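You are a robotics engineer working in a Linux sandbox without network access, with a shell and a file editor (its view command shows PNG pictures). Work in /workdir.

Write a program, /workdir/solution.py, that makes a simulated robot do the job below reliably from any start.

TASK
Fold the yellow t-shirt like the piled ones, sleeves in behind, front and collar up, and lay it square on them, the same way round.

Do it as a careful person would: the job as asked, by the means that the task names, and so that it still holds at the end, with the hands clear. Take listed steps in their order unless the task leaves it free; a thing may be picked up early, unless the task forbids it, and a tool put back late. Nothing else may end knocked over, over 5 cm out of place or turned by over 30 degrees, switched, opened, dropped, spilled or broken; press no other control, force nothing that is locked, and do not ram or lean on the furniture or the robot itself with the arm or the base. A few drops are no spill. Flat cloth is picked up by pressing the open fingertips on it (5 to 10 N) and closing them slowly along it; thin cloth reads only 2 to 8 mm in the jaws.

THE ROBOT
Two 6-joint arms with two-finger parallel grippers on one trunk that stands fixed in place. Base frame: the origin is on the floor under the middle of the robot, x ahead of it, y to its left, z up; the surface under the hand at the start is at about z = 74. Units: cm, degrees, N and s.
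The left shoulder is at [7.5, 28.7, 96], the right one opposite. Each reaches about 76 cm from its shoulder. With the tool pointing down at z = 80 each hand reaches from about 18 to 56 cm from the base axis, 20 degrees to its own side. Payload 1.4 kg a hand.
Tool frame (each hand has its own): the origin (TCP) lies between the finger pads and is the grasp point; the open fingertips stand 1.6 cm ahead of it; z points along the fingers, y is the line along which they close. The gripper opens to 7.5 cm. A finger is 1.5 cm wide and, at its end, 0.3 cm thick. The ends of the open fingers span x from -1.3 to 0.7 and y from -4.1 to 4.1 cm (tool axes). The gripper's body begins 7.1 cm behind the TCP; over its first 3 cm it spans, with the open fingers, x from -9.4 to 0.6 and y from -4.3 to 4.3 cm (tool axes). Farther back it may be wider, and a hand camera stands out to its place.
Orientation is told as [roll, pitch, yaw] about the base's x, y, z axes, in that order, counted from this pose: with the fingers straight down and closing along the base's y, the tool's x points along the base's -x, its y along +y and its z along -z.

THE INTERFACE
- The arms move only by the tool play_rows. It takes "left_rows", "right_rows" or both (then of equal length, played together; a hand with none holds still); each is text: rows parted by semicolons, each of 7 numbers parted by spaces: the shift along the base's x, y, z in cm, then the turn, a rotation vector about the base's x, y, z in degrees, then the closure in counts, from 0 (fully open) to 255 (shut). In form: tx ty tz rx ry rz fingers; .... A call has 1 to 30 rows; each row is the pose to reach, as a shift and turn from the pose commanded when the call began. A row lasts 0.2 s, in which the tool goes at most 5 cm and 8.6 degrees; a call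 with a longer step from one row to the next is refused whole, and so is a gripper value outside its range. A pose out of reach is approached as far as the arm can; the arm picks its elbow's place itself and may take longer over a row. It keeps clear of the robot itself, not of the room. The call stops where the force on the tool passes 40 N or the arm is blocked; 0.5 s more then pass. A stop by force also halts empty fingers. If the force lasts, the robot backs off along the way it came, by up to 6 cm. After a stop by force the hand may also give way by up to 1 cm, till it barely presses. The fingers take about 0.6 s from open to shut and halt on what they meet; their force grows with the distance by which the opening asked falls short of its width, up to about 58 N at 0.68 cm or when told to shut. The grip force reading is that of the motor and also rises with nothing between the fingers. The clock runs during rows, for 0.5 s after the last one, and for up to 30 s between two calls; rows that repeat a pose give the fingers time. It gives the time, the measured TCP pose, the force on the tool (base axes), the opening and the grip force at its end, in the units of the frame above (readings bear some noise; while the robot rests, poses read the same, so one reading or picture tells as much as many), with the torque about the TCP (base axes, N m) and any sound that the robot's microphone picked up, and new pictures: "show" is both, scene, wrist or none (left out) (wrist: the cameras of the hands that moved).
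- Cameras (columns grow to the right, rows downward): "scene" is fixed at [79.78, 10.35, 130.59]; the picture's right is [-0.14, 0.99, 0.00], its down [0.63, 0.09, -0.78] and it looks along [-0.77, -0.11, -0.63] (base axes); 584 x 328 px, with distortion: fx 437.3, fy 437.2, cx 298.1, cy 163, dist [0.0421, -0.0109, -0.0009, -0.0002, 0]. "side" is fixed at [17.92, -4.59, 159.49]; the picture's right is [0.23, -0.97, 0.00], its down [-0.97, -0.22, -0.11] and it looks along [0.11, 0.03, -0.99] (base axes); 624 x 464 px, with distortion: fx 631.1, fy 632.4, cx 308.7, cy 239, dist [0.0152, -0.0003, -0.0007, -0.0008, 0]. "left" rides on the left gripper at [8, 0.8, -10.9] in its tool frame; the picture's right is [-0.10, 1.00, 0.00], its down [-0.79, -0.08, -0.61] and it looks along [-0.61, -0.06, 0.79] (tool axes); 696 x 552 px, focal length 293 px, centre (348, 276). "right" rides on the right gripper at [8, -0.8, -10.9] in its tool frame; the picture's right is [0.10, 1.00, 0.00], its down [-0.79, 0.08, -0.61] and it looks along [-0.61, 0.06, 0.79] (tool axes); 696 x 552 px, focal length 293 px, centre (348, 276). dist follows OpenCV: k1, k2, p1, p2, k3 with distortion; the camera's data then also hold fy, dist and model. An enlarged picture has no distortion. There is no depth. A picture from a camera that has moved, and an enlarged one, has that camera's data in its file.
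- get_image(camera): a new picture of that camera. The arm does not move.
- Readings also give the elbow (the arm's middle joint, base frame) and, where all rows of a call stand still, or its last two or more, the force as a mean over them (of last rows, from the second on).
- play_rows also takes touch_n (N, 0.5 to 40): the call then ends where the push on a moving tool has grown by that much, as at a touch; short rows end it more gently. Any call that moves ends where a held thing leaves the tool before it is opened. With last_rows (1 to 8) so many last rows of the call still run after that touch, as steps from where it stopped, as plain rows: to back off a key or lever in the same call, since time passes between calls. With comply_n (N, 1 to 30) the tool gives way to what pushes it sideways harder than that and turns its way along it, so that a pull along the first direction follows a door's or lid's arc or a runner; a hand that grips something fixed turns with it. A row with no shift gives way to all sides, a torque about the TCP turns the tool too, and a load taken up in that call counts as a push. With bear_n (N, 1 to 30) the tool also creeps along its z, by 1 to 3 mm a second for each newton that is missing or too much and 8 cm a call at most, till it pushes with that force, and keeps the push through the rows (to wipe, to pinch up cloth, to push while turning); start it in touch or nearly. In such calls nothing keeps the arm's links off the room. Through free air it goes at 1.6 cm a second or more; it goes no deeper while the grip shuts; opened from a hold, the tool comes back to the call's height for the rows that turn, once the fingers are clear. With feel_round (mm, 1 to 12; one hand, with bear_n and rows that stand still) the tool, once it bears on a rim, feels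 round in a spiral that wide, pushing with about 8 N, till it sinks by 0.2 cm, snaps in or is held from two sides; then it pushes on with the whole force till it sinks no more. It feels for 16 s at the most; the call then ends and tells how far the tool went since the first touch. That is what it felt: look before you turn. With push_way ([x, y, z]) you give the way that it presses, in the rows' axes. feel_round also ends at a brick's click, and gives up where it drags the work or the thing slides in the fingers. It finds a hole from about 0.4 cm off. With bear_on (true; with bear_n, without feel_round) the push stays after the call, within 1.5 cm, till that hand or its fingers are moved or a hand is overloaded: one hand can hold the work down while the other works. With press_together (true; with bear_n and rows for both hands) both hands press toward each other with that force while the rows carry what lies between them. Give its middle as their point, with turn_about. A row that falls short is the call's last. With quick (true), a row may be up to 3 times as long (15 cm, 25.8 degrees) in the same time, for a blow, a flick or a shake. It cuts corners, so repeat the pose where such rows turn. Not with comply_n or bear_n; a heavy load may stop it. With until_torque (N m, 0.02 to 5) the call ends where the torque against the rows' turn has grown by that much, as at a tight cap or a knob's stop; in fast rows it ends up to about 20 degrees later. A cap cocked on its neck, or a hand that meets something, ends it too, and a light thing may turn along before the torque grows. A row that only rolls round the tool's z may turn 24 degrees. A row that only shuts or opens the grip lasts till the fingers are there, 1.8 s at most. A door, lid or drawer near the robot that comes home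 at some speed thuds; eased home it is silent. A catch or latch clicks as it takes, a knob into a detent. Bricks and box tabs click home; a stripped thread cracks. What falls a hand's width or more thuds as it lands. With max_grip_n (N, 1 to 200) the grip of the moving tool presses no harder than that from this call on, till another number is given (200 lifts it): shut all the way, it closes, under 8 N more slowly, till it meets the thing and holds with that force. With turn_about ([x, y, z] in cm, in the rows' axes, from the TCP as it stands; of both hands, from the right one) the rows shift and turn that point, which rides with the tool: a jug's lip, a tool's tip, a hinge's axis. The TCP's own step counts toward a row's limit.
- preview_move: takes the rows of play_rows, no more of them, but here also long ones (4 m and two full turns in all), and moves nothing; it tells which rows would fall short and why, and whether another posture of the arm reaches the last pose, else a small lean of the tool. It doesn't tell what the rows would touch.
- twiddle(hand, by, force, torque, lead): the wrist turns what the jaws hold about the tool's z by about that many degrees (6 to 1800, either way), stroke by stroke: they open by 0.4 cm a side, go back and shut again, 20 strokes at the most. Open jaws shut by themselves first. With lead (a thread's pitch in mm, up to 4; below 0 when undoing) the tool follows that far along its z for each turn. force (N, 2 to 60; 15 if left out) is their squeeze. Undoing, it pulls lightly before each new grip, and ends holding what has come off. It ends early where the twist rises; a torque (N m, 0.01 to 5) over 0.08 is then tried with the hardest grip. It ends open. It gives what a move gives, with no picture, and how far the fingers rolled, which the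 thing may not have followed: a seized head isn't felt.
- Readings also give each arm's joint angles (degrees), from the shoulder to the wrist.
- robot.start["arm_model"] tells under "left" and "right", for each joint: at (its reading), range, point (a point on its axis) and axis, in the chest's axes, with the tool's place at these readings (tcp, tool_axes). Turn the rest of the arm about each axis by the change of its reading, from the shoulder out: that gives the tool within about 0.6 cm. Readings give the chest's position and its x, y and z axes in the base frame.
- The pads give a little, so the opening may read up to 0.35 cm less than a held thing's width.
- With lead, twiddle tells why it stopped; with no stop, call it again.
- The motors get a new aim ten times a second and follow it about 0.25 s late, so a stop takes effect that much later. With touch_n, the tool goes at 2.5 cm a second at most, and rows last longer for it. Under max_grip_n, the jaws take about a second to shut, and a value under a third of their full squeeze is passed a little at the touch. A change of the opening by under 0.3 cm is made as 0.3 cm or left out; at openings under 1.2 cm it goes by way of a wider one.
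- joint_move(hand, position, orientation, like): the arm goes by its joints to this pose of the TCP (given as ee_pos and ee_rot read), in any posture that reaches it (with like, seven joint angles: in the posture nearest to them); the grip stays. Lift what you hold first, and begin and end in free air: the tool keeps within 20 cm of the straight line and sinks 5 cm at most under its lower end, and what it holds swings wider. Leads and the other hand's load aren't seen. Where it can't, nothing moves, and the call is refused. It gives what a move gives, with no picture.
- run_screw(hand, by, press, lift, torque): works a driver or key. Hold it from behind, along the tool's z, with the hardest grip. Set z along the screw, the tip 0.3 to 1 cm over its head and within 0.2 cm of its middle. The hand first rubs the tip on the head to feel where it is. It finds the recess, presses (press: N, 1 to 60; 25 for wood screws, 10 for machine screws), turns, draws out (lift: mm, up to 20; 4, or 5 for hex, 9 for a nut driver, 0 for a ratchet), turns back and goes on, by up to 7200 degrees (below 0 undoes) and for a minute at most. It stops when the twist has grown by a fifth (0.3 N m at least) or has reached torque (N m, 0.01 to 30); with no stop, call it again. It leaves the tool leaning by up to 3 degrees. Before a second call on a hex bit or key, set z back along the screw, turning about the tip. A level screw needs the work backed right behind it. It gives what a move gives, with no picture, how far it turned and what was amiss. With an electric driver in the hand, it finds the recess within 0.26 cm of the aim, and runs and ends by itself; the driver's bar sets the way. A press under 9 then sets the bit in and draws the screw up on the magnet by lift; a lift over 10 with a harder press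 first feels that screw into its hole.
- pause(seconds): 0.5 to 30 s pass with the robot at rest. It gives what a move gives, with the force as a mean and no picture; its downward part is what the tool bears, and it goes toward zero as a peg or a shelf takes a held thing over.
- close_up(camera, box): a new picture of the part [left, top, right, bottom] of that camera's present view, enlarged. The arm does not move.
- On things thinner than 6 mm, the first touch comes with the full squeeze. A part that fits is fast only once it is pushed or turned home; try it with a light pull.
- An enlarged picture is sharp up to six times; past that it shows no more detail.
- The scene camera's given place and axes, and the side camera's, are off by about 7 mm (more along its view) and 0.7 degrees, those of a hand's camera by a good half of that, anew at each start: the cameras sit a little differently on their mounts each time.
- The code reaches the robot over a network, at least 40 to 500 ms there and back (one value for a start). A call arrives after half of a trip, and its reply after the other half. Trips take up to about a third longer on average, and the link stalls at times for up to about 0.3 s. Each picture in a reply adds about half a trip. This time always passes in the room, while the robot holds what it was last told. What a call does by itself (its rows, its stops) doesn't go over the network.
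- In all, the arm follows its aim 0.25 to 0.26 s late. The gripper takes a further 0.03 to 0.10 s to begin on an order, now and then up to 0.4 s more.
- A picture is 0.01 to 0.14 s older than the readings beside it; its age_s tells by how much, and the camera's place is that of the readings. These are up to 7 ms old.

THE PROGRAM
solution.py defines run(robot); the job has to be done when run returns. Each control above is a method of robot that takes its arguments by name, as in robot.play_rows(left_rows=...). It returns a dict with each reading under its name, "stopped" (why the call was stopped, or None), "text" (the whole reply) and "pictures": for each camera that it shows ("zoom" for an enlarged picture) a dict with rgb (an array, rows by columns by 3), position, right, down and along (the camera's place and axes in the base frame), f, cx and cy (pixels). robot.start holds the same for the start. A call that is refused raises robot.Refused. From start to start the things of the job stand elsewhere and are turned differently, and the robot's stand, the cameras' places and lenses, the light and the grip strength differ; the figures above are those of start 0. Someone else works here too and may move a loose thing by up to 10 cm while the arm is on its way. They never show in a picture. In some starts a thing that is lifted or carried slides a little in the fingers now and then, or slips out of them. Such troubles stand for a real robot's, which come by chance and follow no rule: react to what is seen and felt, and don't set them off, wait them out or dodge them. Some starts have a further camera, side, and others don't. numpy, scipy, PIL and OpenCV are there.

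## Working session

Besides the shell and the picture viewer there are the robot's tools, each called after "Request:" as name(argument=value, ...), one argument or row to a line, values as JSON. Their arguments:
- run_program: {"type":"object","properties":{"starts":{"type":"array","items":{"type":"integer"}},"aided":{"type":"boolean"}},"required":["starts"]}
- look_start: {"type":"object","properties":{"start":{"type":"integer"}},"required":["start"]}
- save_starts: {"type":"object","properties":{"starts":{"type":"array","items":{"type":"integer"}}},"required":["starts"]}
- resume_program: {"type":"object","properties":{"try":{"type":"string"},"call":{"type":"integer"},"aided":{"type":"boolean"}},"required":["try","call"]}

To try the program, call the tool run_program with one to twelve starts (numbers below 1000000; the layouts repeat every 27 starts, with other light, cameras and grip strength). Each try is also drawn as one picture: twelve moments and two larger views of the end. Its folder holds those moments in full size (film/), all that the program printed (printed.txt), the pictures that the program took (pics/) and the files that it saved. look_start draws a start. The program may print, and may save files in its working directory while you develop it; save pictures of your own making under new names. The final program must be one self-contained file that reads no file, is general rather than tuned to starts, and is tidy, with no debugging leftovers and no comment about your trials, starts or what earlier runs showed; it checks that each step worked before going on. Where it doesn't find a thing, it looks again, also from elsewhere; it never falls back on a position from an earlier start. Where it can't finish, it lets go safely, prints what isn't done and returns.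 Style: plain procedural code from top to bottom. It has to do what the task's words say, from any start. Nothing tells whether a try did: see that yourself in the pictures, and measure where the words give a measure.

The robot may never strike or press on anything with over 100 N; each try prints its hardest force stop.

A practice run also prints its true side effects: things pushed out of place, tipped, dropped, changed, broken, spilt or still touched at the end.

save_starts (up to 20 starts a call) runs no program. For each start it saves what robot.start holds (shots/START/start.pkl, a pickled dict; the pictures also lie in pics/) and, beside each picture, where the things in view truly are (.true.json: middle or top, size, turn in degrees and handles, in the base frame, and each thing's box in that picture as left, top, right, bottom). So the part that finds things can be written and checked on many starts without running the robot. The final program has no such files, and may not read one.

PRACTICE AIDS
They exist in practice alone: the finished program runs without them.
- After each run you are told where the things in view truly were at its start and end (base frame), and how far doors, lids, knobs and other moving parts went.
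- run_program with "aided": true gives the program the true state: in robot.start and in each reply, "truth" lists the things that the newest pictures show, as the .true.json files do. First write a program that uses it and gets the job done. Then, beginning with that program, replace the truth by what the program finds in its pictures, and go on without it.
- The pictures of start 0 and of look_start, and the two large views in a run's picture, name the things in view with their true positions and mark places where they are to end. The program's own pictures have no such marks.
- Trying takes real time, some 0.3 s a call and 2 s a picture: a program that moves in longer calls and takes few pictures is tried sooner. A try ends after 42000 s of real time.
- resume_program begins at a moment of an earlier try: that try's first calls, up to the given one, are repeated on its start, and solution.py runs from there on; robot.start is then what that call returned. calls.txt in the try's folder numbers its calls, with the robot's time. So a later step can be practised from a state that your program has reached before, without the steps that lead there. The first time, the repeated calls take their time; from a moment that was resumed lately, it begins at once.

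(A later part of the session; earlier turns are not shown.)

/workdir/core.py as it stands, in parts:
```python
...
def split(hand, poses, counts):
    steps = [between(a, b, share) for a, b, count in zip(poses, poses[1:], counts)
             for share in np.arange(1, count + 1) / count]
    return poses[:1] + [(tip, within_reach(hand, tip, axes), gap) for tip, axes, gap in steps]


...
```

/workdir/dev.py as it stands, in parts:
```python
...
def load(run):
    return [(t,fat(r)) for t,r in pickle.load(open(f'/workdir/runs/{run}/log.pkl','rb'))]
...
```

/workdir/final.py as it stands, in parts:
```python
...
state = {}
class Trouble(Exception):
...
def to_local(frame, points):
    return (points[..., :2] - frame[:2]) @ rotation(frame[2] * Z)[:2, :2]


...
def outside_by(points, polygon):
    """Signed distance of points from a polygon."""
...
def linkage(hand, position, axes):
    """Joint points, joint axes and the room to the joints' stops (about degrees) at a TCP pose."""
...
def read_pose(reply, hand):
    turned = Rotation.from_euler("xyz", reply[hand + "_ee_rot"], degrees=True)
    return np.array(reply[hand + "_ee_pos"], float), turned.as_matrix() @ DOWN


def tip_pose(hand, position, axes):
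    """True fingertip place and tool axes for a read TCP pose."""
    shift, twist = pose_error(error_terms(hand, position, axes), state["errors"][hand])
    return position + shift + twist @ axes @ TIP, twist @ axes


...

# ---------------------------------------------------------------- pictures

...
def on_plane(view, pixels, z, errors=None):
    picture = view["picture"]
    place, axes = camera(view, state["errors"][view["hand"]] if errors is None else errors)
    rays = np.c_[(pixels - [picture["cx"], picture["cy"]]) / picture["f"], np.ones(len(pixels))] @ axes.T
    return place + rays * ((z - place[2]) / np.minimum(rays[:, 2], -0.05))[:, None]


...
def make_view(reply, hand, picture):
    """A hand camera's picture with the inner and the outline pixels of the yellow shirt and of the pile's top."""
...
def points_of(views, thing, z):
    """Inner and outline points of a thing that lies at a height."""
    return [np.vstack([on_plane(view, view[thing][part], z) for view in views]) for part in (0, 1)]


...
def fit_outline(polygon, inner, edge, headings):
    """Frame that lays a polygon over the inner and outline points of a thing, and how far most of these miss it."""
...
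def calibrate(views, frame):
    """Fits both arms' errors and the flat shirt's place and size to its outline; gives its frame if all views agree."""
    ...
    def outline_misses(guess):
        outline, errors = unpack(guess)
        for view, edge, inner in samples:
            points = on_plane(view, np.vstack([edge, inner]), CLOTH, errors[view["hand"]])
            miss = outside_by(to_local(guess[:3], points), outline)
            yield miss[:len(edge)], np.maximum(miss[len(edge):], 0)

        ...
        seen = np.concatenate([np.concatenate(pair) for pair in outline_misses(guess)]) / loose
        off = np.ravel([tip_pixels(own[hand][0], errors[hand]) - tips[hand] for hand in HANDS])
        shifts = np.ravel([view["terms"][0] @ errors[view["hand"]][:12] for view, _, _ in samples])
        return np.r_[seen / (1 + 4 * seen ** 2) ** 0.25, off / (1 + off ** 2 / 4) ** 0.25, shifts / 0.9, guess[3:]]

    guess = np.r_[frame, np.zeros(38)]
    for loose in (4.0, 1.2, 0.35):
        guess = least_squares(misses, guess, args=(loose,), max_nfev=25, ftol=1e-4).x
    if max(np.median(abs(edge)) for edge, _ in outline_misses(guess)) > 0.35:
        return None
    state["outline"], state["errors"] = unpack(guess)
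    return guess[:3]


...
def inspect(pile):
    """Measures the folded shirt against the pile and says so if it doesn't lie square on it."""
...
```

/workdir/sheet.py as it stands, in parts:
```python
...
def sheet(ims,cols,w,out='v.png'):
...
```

View /workdir/v.png

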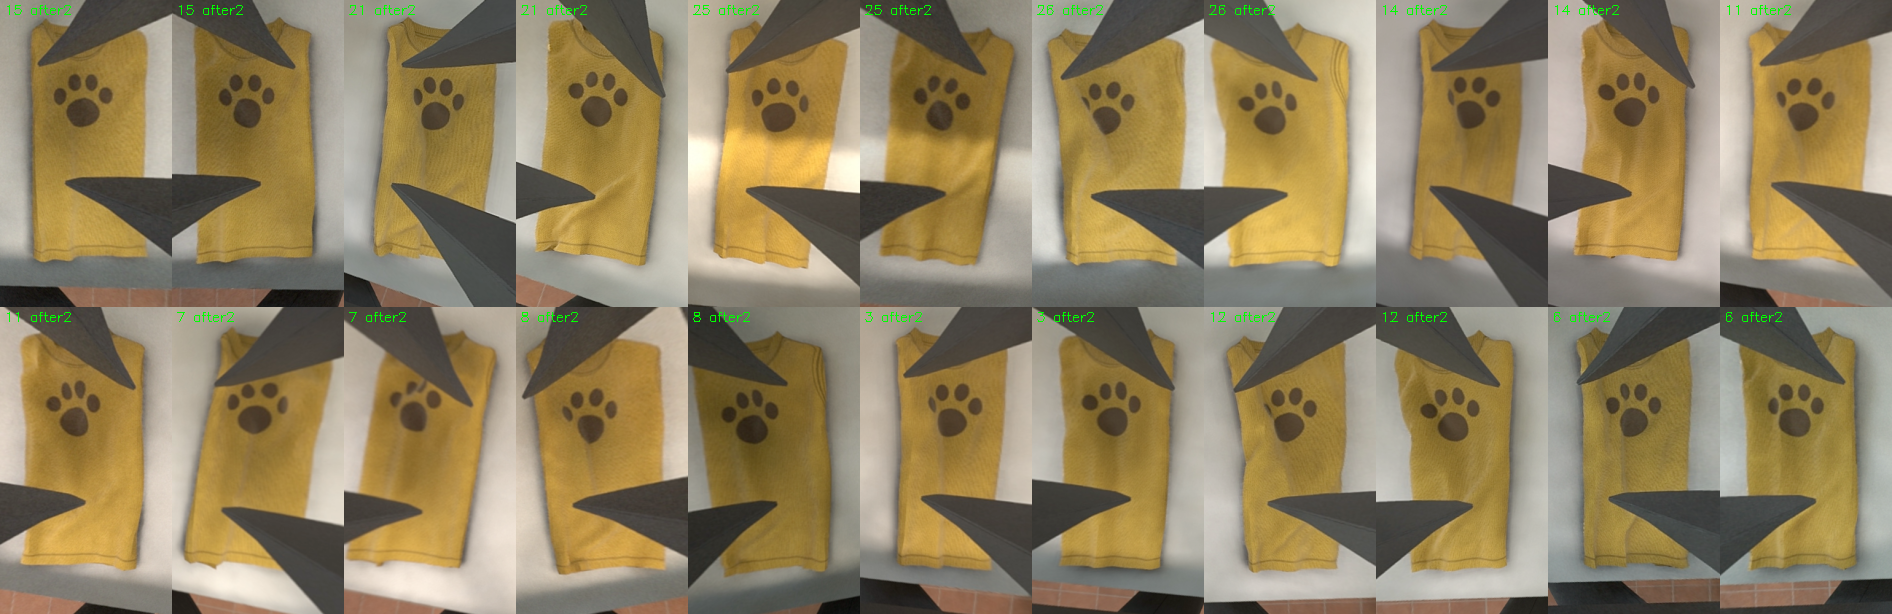

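```bash
cd /workdir && python3 ortho.py 012:0,1,17,18,20,22,23,4,9,12 after3 7
```

```text
(no output)
```

View /workdir/v.png

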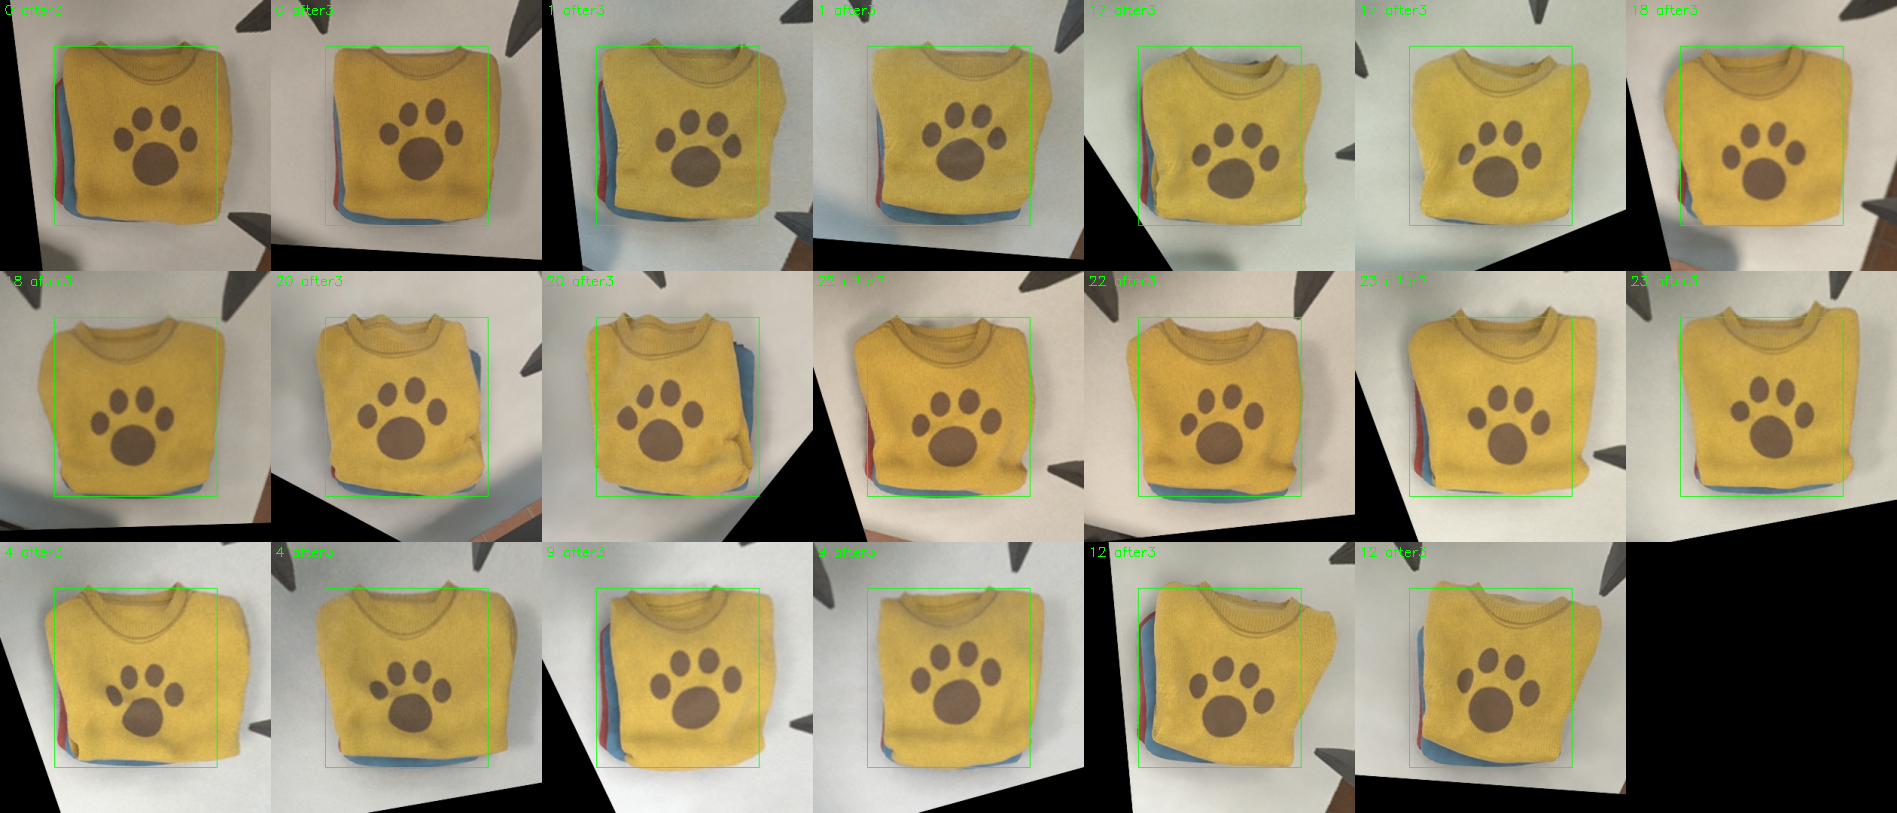

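```bash
cd /workdir && cat > dbg10.py <<'E'
import sys,numpy as np,cv2,sheet
import final as F
from dev import load
L=load('014_start10'); F.state['errors']={h:np.zeros(18) for h in F.HANDS}
V=[F.make_view(r,h,r['pictures'][h]) for t,r in L[1:] for h in F.HANDS if h in r.get('pictures',{})][:8]
ims=[]
for v in V:
    im=v['picture']['rgb'][:,:,::-1].copy()
    for p in v['shirt'][1].astype(int): im[p[1],p[0]]=(0,0,255)
    ims.append((im,v['hand']+str(len(v['shirt'][1]))))
sheet.sheet(ims,4,470)
fr=F.fit_outline(F.SHIRT,*F.points_of(V,'shirt',F.CLOTH),range(0,360,45)); print(fr)
import inspect
src=inspect.getsource(F.calibrate).replace("    if max(np.median","    print([round(np.median(abs(e)),2) for e,_ in outline_misses(guess)],guess.round(1),tips)\n    if max(np.median")
exec(src,F.__dict__); print(F.calibrate(V,fr[0]))
E
python3 dbg10.py
```

```text
(array([32.58, -1.03,  2.  ]), np.float64(4.820756086185782))
[np.float64(0.14), np.float64(0.07), np.float64(0.13), np.float64(0.08), np.float64(3.85), np.float64(0.08), np.float64(0.09), np.float64(0.07)] [32.4 -0.4 -0.7 -0.8 -0.5  2.   3.3  0.2  2.   0.3  0.2 -0.8  1.5 -1.9  1.8 -1.1  0.7 -1.3  0.7 -0.2  0.1 -0.8 -1.7 -1.  -0.1  0.5 -0.2 -0.1  1.1  0.1 -0.2  0.1 -1.
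 -0.5 -0.  -0.8 -0.8 -0.3 -0.3  0.6  1.3] {'left': array([[274.5 , 242.5 ],
       [428.32, 229.5 ]]), 'right': array([[260. , 232.5],
       [426.2, 247.5]])}
None
```

View /workdir/v.png

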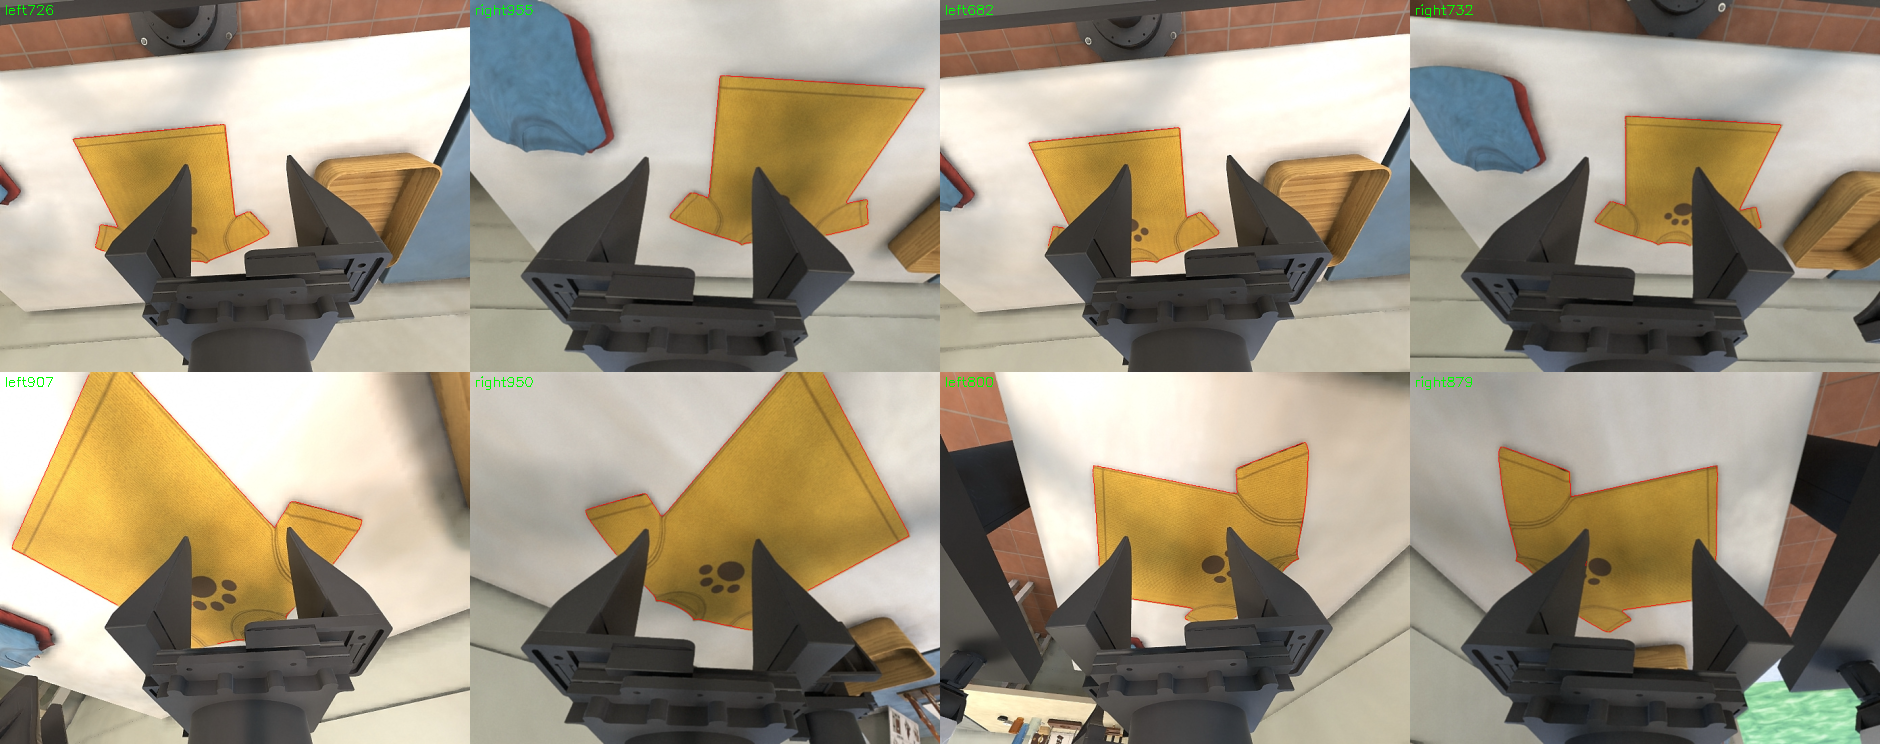

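```bash
cd /workdir && python3 - <<'E'
import numpy as np, final as F
from dev import load
L=load('014_start10')
for i,(t,r) in enumerate(L[:24]):
    if 'left_rows' in r or True:
        p,A=F.read_pose(r,'left'); q,B=F.read_pose(r,'right')
        s=''
        for h,(a,b) in (('left',(p,A)),('right',(q,B))):
            if h in r.get('pictures',{}): c=r['pictures'][h]; s+=f" cam {h} {b.T@(c['position']-a)} {b.T@np.array(c['along'])} age {c.get('age_s')}"
        if i in(4,5,6,7,8,9,18,19): print(i,r['time'],p,r['left_joint angles'],r['right_joint angles'],F.linkage('left',p,A)[2],F.linkage('right',q,B)[2],s)
print(L[6][1]['text'])
E
```

```text
4 2.5 [ 28.28  11.67 101.03] [34.4, 10.7, 0.0, 85.8, 82.4, 89.7, 33.7] [34.5, 11.0, 0.0, 86.0, 82.8, 90.2, 33.4] [ 5.57 87.78 84.17 59.17] [ 5.18 87.7  84.44 59.49]  cam left [  8.02   0.77 -10.87] [-0.61 -0.06  0.79] age 0.023
5 2.5 [ 28.28  11.67 101.03] [34.4, 10.7, 0.0, 85.8, 82.4, 89.7, 33.7] [34.5, 11.0, 0.0, 86.0, 82.8, 90.2, 33.4] [ 5.57 87.78 84.17 59.17] [ 5.18 87.7  84.44 59.49]  cam right [  8.09  -0.81 -10.96] [-0.61  0.05  0.79] age 0.034
6 5.3 [52.22 12.14 90.07] [22.5, 56.5, 0.0, 38.4, 73.8, 89.9, -16.4] [22.5, 56.0, 0.0, 39.9, 83.2, 90.3, -16.5] [ 14.41  87.84 101.5    7.29] [  5.12  87.75 101.47   8.33] 
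7 5.3 [52.22 12.14 90.07] [22.5, 56.5, 0.0, 38.4, 73.8, 89.9, -16.4] [22.5, 56.0, 0.0, 39.9, 83.2, 90.3, -16.5] [ 14.41  87.84 101.5    7.29] [  5.12  87.75 101.47   8.33]  cam left [  7.85   0.83 -10.71] [-0.62 -0.06  0.78] age 0.031
8 5.3 [52.22 12.14 90.07] [22.5, 56.5, 0.0, 38.4, 73.8, 89.9, -16.4] [22.5, 56.0, 0.0, 39.9, 83.2, 90.3, -16.5] [ 14.41  87.84 101.5    7.29] [  5.12  87.75 101.47   8.33]  cam right [  8.15  -0.94 -11.  ] [-0.6   0.07  0.79] age 0.025
9 8.1 [45.76 15.05 95.44] [25.1, 37.8, 0.0, 59.7, 78.0, 89.9, -50.3] [24.8, 37.7, 0.0, 60.4, 82.3, 90.3, -50.3] [10.01 87.85 67.64 24.56] [ 5.59 87.74 67.61 25.19] 
18 20.1 [52.67 11.03 90.34] [23.5, 57.4, 0.0, 36.0, 73.4, 90.0, -15.6] [21.3, 57.8, 0.0, 36.1, 84.6, 90.3, -17.6] [ 14.93  87.93 102.41   6.17] [  3.66  87.73 100.29   6.12] 
19 20.1 [52.67 11.03 90.34] [23.5, 57.4, 0.0, 36.0, 73.4, 90.0, -15.6] [21.3, 57.8, 0.0, 36.1, 84.6, 90.3, -17.6] [ 14.93  87.93 102.41   6.17] [  3.66  87.73 100.29   6.12]  cam left [  7.8    0.87 -10.73] [-0.62 -0.06  0.78] age 0.02
time: 5.3
left_ee_pos: [52.22, 12.14, 90.07]
left_ee_rot: [3.1, -10.9, -39.3]
left_force: [-8.9, 3.9, -4.0]
left_moment: [-0.41, -0.89, 0.03]
left_finger_gap: 7.5
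left_grasp_force: 0.1
left_joint angles: [22.5, 56.5, 0.0, 38.4, 73.8, 89.9, -16.4]
left_elbow: [28.21, 20.79, 110.59]
right_ee_pos: [48.11, -13.99, 90.09]
right_ee_rot: [-0.5, -0.8, 39.0]
right_force: [-5.6, -2.6, -1.0]
right_moment: [-0.02, -0.03, -0.04]
right_finger_gap: 7.5
right_grasp_force: 0.0
right_joint angles: [22.5, 56.0, 0.0, 39.9, 83.2, 90.3, -16.5]
right_elbow: [28.11, -20.9, 110.81]
left joints allow a turn about the tool's z of: [100.0, -140.0]
right joints allow a turn about the tool's z of: [140.0, -100.0]
chest position: [0.0, -0.01, 96.0]
chest axes: [[1.0, 0.0, 0.0], [0.0, 1.0, 0.0], [0.0, 0.0, 1.0]]
```

```bash
cd /workdir && cat >> dbg10.py <<'E'
W=[F.make_view(r,h,r['pictures'][h]) for t,r in L[1:] for h in F.HANDS if h in r.get('pictures',{})]
good=[v for i,v in enumerate(V) if i!=4]
fr=F.calibrate(good,fr[0]); print(fr,F.state['errors'])
from scipy.optimize import least_squares
for i,v in enumerate(W[:32]):
    if len(v['shirt'][1])<100: continue
    e0=F.state['errors'][v['hand']]
    def m(x):
        e=e0.copy(); e[:6]+=x
        return np.r_[F.outside_by(F.to_local(fr,F.on_plane(v,v['shirt'][1][::8],F.CLOTH,e)),F.state['outline']),x*[.3,.3,.3,.02,.1,.1]]
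    f=least_squares(m,np.zeros(6),loss='soft_l1',f_scale=.3)
    print(i,v['hand'],v['position'],np.median(abs(m(np.zeros(6)))).round(2),np.median(abs(f.fun)).round(2),f.x.round(1))
E
python3 dbg10.py | tail -36
```

```text
 -0.7 -0.3 -0.8 -0.8 -0.3 -0.3  0.6  1.3] {'left': array([[274.73, 242.5 ],
       [428.32, 229.5 ]]), 'right': array([[260. , 232.5],
       [426.2, 247.5]])}
[32.06 -0.41  0.67] {'left': array([ 0.58,  0.75,  1.23,  5.3 ,  0.99, -1.33, -0.04,  0.38, -0.07,  1.87, -0.5 ,  0.22, -0.46,  0.17, -0.08,  0.06, -0.26, -0.58]), 'right': array([ 0.11, -0.41,  0.33, -0.04, -0.09,  2.58, -0.04, -0.1 ,  0.14, -0.44, -0.39, -0.16, -0.31, -0.33, -0.14, -0.1 ,  0.21,  0.46])}
0 left [ 29.84  15.19 100.91] 0.1 0.05 [-0.2  0.3 -0.  -0.2  0.  -0.1]
1 right [ 35.75 -17.17  95.25] 0.06 0.04 [ 0.   0.  -0.4  0.4  0.   0. ]
2 left [ 28.28  11.67 101.03] 0.1 0.04 [ 0.2  0.3 -0.1 -0.1 -0.   0.1]
3 right [ 28.15 -11.89 100.84] 0.06 0.05 [-0.1 -0.3  0.2  0.1  0.  -0.1]
4 left [52.22 12.14 90.07] 3.99 0.04 [ 0.1 -1.1  9.3 -0.3  0.4  0.1]
5 right [ 48.11 -13.99  90.09] 0.06 0.03 [ 0.1 -0.2  0.6 -0.6 -0.  -0.2]
6 left [45.76 15.05 95.44] 0.06 0.05 [ 0.9 -0.3  0.2 -0.1  1.   0.8]
7 right [ 44.   -16.26  95.38] 0.08 0.06 [-0.3  0.3 -0.1  0.  -0.3 -0.3]
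8 left [ 30.85  11.57 100.87] 0.15 0.05 [ 0.3  0.3 -0.  -0.2 -0.   0.1]
9 right [ 30.12 -12.08 100.98] 0.08 0.05 [-0.1 -0.2  0.1  0.1  0.   0.1]
10 left [ 28.43  10.65 100.92] 0.14 0.04 [ 0.5  0.2  0.3 -0.4  0.1  0.4]
11 right [ 27.88 -13.19 101.06] 0.09 0.05 [ 0.  -0.3  0.2  0.1 -0.   0.1]
12 left [52.67 11.03 90.34] 4.32 0.04 [ 0.1 -2.6 12.8 -1.8  0.4  0.1]
13 right [ 49.   -14.74  90.25] 0.05 0.04 [-0.  -0.1  0.6 -0.5 -0.2 -0.2]
14 left [46.09 13.75 95.23] 0.39 0.06 [ 0.8 -0.3 -0.2 -0.3  0.8  0.7]
15 right [ 44.02 -17.08  95.48] 0.07 0.05 [-0.2  0.3 -0.1 -0.1 -0.3 -0.4]
16 left [ 46.62  11.1  101.02] 0.55 0.07 [-0.1  0.3  0.2  0.1 -0.4  0. ]
17 right [ 43.89 -12.19 100.92] 0.17 0.07 [ 0.1  0.2 -0.1  0.4  0.1 -0. ]
18 left [ 28.61   9.95 101.03] 0.71 0.04 [ 0.4 -0.2  0.1 -0.8 -0.   0.4]
19 right [ 28.3  -13.69 100.95] 0.09 0.06 [-0.1 -0.3  0.2  0.   0.   0.1]
20 left [54.71 10.85 90.47] 5.9 0.1 [ 0.2 -2.5 13.8 -0.9  0.5 -0.1]
21 right [ 51.6  -15.42  90.27] 0.08 0.04 [-0.  -0.1  0.6 -0.6 -0.4 -0.3]
22 left [46.69 13.04 95.08] 1.05 0.06 [ 0.8 -1.1 -0.7 -0.5  0.5  0.4]
23 right [ 44.24 -17.7   95.4 ] 0.08 0.06 [-0.2  0.2  0.  -0.2 -0.3 -0.2]
24 left [ 36.33 -10.28 101.97] 0.83 0.04 [ 0.7 -0.2  0.7  0.2 -0.7  0.6]
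25 right [ 34.21 -32.14 100.98] 0.15 0.06 [-0.1 -0.2 -0.3  0.1 -0.  -0.3]
26 left [ 28.84   5.36 101.13] 1.14 0.04 [ 0.6 -0.6 -0.  -1.   0.   0.6]
27 right [ 28.   -17.51 101.02] 0.08 0.05 [-0.1 -0.2 -0.1  0.3 -0.  -0.2]
28 left [52.45  7.13 90.41] 4.75 0.06 [ 0.2 -3.4 15.2 -2.2  0.5 -0. ]
29 right [ 50.54 -19.25  90.15] 0.08 0.04 [-0.  -0.2  0.7 -0.7 -0.3 -0.3]
30 left [47.03  8.71 95.58] 0.66 0.06 [ 1.1 -0.6 -0.1 -0.5  0.7  0.6]
31 right [ 43.97 -21.54  95.33] 0.08 0.06 [-0.4  0.2 -0.1 -0.1 -0.5 -0.6]
```

```bash
cd /workdir && cat > dbg11.py <<'E'
import sys,glob,pickle,numpy as np
import final as F
from dev import *
for d in sorted(glob.glob('runs/01[24]_*/state.pkl')):
    run=d.split('/')[1]; S=pickle.load(open(d,'rb')); F.state.update(S)
    L=pickle.load(open(f'runs/{run}/log.pkl','rb')); out=run
    for h in F.HANDS:
        out+=f"\n   {h[0]} err {S['errors'][h][:6].round(1)}"
        for tg in('pinch1','pinch2','pinch3'):
            R=[r for t,r in L if t==tg and h+'_finger_gap' in r and r[h+'_finger_gap']<2.2 and r[h+'_grasp_force']>1]
            if R:
                r=R[0]; q=r[h+'_joint angles']; out+=f" | el {q[3]:.0f} wr {q[4]:.0f} z {F.tip_pose(h,*F.read_pose(r,h))[0][2]:.1f}"
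        R=[r[h+'_joint angles'] for t,r in L if t=='survey' and h in r.get('pictures',{})]
        out+=' || '+' '.join(f'{q[3]:.0f}/{q[4]:.0f}' for q in R[-3:])
    print(out)
E
python3 dbg11.py; python3 -c "
import pickle
s=pickle.load(open('/workdir/shots/0/start.pkl','rb'))
for j in s['arm_model']['left']['joints'] if 'joints' in s['arm_model']['left'] else s['arm_model']['left'].items(): print(j)"
```

```text
012_start0
   l err [ 0.1 -0.1  0.1  0.2  1.  -2.2] | el 90 wr 48 z 74.6 | el 36 wr 59 z 74.5 | el 123 wr -6 z 75.0 || 92/82 104/60 90/72
   r err [ 0.2 -0.4 -0.2 -1.2  1.7  2.5] | el 37 wr 54 z 74.5 | el 84 wr 54 z 74.6 | el 111 wr 14 z 74.6 || 77/84 87/65 73/77
012_start1
   l err [-0.1  0.   0.1 -0.1  0.6  0.2] | el 87 wr 51 z 74.6 | el 37 wr 56 z 74.5 | el 116 wr 7 z 75.0 || 91/82 98/62 84/74
   r err [ 0.4  0.3 -0.1 -0.4  1.7 -2.7] | el 36 wr 61 z 74.1 | el 86 wr 50 z 74.3 | el 111 wr 8 z 74.7 || 80/84 87/65 72/77
012_start12
   l err [-0.4  0.   0.1 -0.5 -0.6 -0.2] | el 81 wr 49 z 74.7 | el 37 wr 44 z 74.7 | el 98 wr 15 z 74.9 || 88/83 77/68 64/80
   r err [ 0.1  0.2  0.1  1.4 -0.5 -1.1] | el 37 wr 47 z 74.5 | el 85 wr 45 z 74.4 | el 97 wr 13 z 74.9 || 82/84 70/71 56/84
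012_start17
   l err [ 0.1  0.1  0.3  1.   1.5 -0. ] | el 94 wr 44 z 74.7 | el 39 wr 45 z 74.7 | el 100 wr 18 z 75.1 || 92/82 83/66 69/79
   r err [ 0.1  0.2 -0.2  1.3  0.2 -3.4] | el 37 wr 51 z 74.4 | el 83 wr 47 z 74.2 | el 105 wr 12 z 74.9 || 78/84 65/73 51/84
012_start18
   l err [-0.1 -0.   0.6 -3.9  0.9 -1.1] | el 88 wr 50 z 74.7 | el 36 wr 51 z 74.5 | el 105 wr 14 z 74.8 || 95/82 91/64 76/76
   r err [-0.4  0.2 -0.4  4.2 -0.6  4.1] | el 36 wr 43 z 74.6 | el 86 wr 44 z 74.5 | el 106 wr 7 z 74.3 || 73/84 64/74 49/84
012_start20
   l err [-0.4 -1.4  0.5 -0.8 -2.4  3.9] | el 36 wr 55 z 75.7 | el 34 wr 57 z 75.6 | el 108 wr 13 z 76.1 || 99/82 98/62 83/74
   r err [-0.3 -0.2 -0.4  3.4  1.4  2.7] | el 86 wr 46 z 74.4 | el 76 wr 49 z 74.4 | el 98 wr 15 z 74.3 || 60/84 38/84 37/84
012_start22
   l err [-0.1  0.2  0.4  3.2  0.9 -0.6] | el 85 wr 39 z 74.1 | el 37 wr 39 z 74.4 | el 97 wr 7 z 74.7 || 94/83 72/70 70/78
   r err [ 0.4 -0.1 -0.1  1.5  2.8  0.8] | el 37 wr 30 z 74.2 | el 83 wr 46 z 74.1 | el 79 wr 32 z 74.4 || 76/84 48/80 50/84
012_start23
   l err [ 0.1 -0.1  0.1 -1.3  1.  -1. ] | el 38 wr 43 z 74.8 | el 37 wr 48 z 74.6 | el 108 wr 6 z 74.9 || 95/82 92/63 77/76
   r err [ 0.3 -0.1 -0.6 -2.8  1.1 -1. ] | el 96 wr 45 z 74.4 | el 84 wr 50 z 74.4 | el 92 wr 25 z 74.6 || 72/84 64/74 50/84
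012_start24
   l err [-0.1  0.   0.1 -1.1  1.8  0.8] || 94/83 94/63 79/75
   r err [0.  0.5 0.1 3.1 1.2 5.6] || 75/84 69/72 54/83
012_start4
   l err [-0.   0.2  0.  -0.9  0.7 -5.6] | el 36 wr 39 z 74.5 | el 37 wr 48 z 74.3 | el 106 wr 4 z 74.7 || 96/83 90/64 74/77
   r err [ 0.1  0.2 -0.5 -0.6  0.8 -0.8] | el 95 wr 39 z 74.2 | el 85 wr 47 z 74.3 | el 77 wr 34 z 74.4 || 69/84 50/79 43/84
012_start9
   l err [-0.2  0.   0.1 -0.4 -2.2 -1.1] | el 98 wr 45 z 74.5 | el 36 wr 59 z 74.5 | el 121 wr -2 z 75.1 || 94/82 105/60 91/72
   r err [ 0.3 -0.1  0.  -1.2  1.2  0.9] | el 35 wr 52 z 74.6 | el 84 wr 54 z 74.6 | el 113 wr 10 z 74.6 || 74/84 83/66 68/79
014_start10
   l err [0. 0. 0. 0. 0. 0.] || 87/82 36/74 60/78
   r err [0. 0. 0. 0. 0. 0.] || 85/83 33/85 60/82
014_start11
   l err [ 0.1 -0.5 -0.   0.2 -0.9 -5.5] | el 65 wr 57 z 74.7 | el 35 wr 54 z 74.6 | el 122 wr -7 z 75.0 || 83/84 94/63 80/75
   r err [-0.1 -0.  -0.2 -0.3  0.3  6.8] | el 38 wr 55 z 74.7 | el 99 wr 46 z 74.6 | el 100 wr 21 z 74.6 || 88/83 99/62 85/74
014_start12
   l err [-0.3 -0.1  0.  -0.3 -0.6 -0.4] | el 82 wr 49 z 74.7 | el 37 wr 44 z 74.7 | el 101 wr 16 z 74.9 || 88/83 77/68 64/81
   r err [ 0.1  0.3 -0.2  1.5 -0.5 -1.3] | el 37 wr 47 z 74.5 | el 87 wr 44 z 74.3 | el 97 wr 15 z 74.6 || 82/84 70/71 56/84
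014_start14
   l err [-0.3  0.2 -0.  -0.7 -1.2  2.6] | el 39 wr 45 z 74.7 | el 36 wr 60 z 74.3 | el 125 wr -11 z 75.0 || 92/82 94/63 80/75
   r err [ 0.1  0.4  0.2  1.9  1.8 -0.2] | el 115 wr 34 z 74.2 | el 94 wr 46 z 74.2 | el 96 wr 24 z 74.4 || 78/84 77/69 61/82
014_start15
   l err [-0.3 -0.1  0.1  1.1 -2.1 -0.3] | el 52 wr 64 z 74.6 | el 90 wr 47 z 74.5 | el 119 wr -3 z 75.0 || 75/84 73/70 55/84
   r err [ 0.2  0.3 -0.   0.8  1.  -0.9] | el 46 wr 55 z 74.3 | el 36 wr 52 z 74.5 | el 114 wr 9 z 74.4 || 94/83 95/62 81/75
014_start21
   l err [-0.1  0.4  0.3  2.5 -1.1 -2.1] | el 38 wr 33 z 74.7 | el 36 wr 54 z 74.3 | el 129 wr -18 z 74.9 || 81/84 77/69 60/82
   r err [-0.2  0.3  0.   2.7 -1.5 -1.2] | el 123 wr 29 z 74.3 | el 102 wr 41 z 74.5 | el 96 wr 22 z 74.5 || 90/83 87/65 72/78
014_start25
   l err [-0.4 -0.5 -0.2 -6.   0.1  0.9] | el 77 wr 59 z 74.5 | el 37 wr 48 z 74.5 | el 97 wr 25 z 74.5 || 87/84 91/64 76/76
   r err [-0.1  0.3 -0.3 -1.3 -0.1  3.5] | el 36 wr 54 z 74.3 | el 85 wr 49 z 74.4 | el 102 wr 14 z 74.4 || 83/84 86/66 71/78
014_start26
   l err [ 0.1 -0.1  0.   1.9  0.2 -3.5] | el 64 wr 58 z 74.6 | el 36 wr 51 z 74.4 | el 121 wr -2 z 74.8 || 80/84 79/68 63/81
   r err [-0.1 -0.   0.2  2.  -1.6 -1.1] | el 40 wr 58 z 74.4 | el 100 wr 43 z 74.7 | el 113 wr 8 z 74.7 || 91/83 92/64 77/76
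014_start3
   l err [-0.3 -0.1 -0.1 -0.7 -1.8  0.1] | el 77 wr 55 z 74.6 | el 38 wr 58 z 74.3 | el 127 wr -4 z 74.9 || 85/83 100/61 87/73
   r err [ 0.3 -0.6 -0.  -3.5  1.4 -3.6] | el 37 wr 62 z 74.6 | el 93 wr 52 z 74.5 | el 110 wr 15 z 74.7 || 87/82 102/61 88/73
014_start6
   l err [-0.2  0.3 -0.   2.4 -0.9  1. ] | el 92 wr 45 z 74.2 | el 40 wr 58 z 74.1 | el 125 wr -0 z 74.8 || 88/82 99/61 85/73
   r err [ 0.2  0.1 -0.2 -1.3 -0.5 -0.9] | el 37 wr 64 z 74.2 | el 88 wr 50 z 74.4 | el 113 wr 7 z 74.5 || 85/84 95/63 82/74
014_start7
   l err [-0.3 -0.4 -0.4 -4.  -1.1 -2.1] | el 70 wr 56 z 74.5 | el 100 wr 41 z 74.4 | el 95 wr 22 z 74.9 || 87/83 81/67 65/80
   r err [ 0.  -0.1 -0.3 -2.  -0.   3.3] | el 36 wr 43 z 74.8 | el 38 wr 26 z 75.0 | el 90 wr 23 z 74.8 || 83/84 76/69 59/82
014_start8
   l err [ 0.2  0.5  0.3  3.8  0.2 -1.3] | el 75 wr 52 z 74.5 | el 38 wr 46 z 74.4 | el 109 wr 12 z 74.8 || 80/84 77/69 58/83
   r err [-0.  -0.   0.2  0.  -1.9 -3.1] | el 39 wr 60 z 74.4 | el 95 wr 45 z 74.7 | el 106 wr 9 z 74.8 || 90/82 89/64 72/78
('at', [41.89, 12.75, 0.0, 84.52, 82.34, 90.11, 41.38])
('range', [[-148.0, 173.0], [-88.0, 118.0], [0.0, 0.0], [2.0, 175.0], [-88.0, 88.0], [2.0, 178.0], [-118.0, 118.0]])
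('point', [[6.0, 30.0, -4.09], [7.49, 28.66, 0.0], [7.49, 28.66, 0.0], [11.82, 24.77, 25.75], [30.48, 8.04, 28.6], [33.46, 5.37, 21.23], [30.54, 8.0, 17.67]])
('axis', [[0.0, 0.0, -1.0], [0.6677, 0.7445, 0.0], [0.0, 0.0, 0.0], [0.6677, 0.7445, 0.0], [0.6677, 0.7445, 0.0], [0.7445, -0.6676, 0.0067], [-0.0062, 0.0031, 1.0]])
('slides', [False, False, False, False, False, False, False])
('tcp', [26.22, 8.0, 4.54])
('tool_axes', [[-0.9999, 0.0088, -0.0063], [0.0088, 1.0, -0.0031], [0.0062, -0.0031, -1.0]])
```

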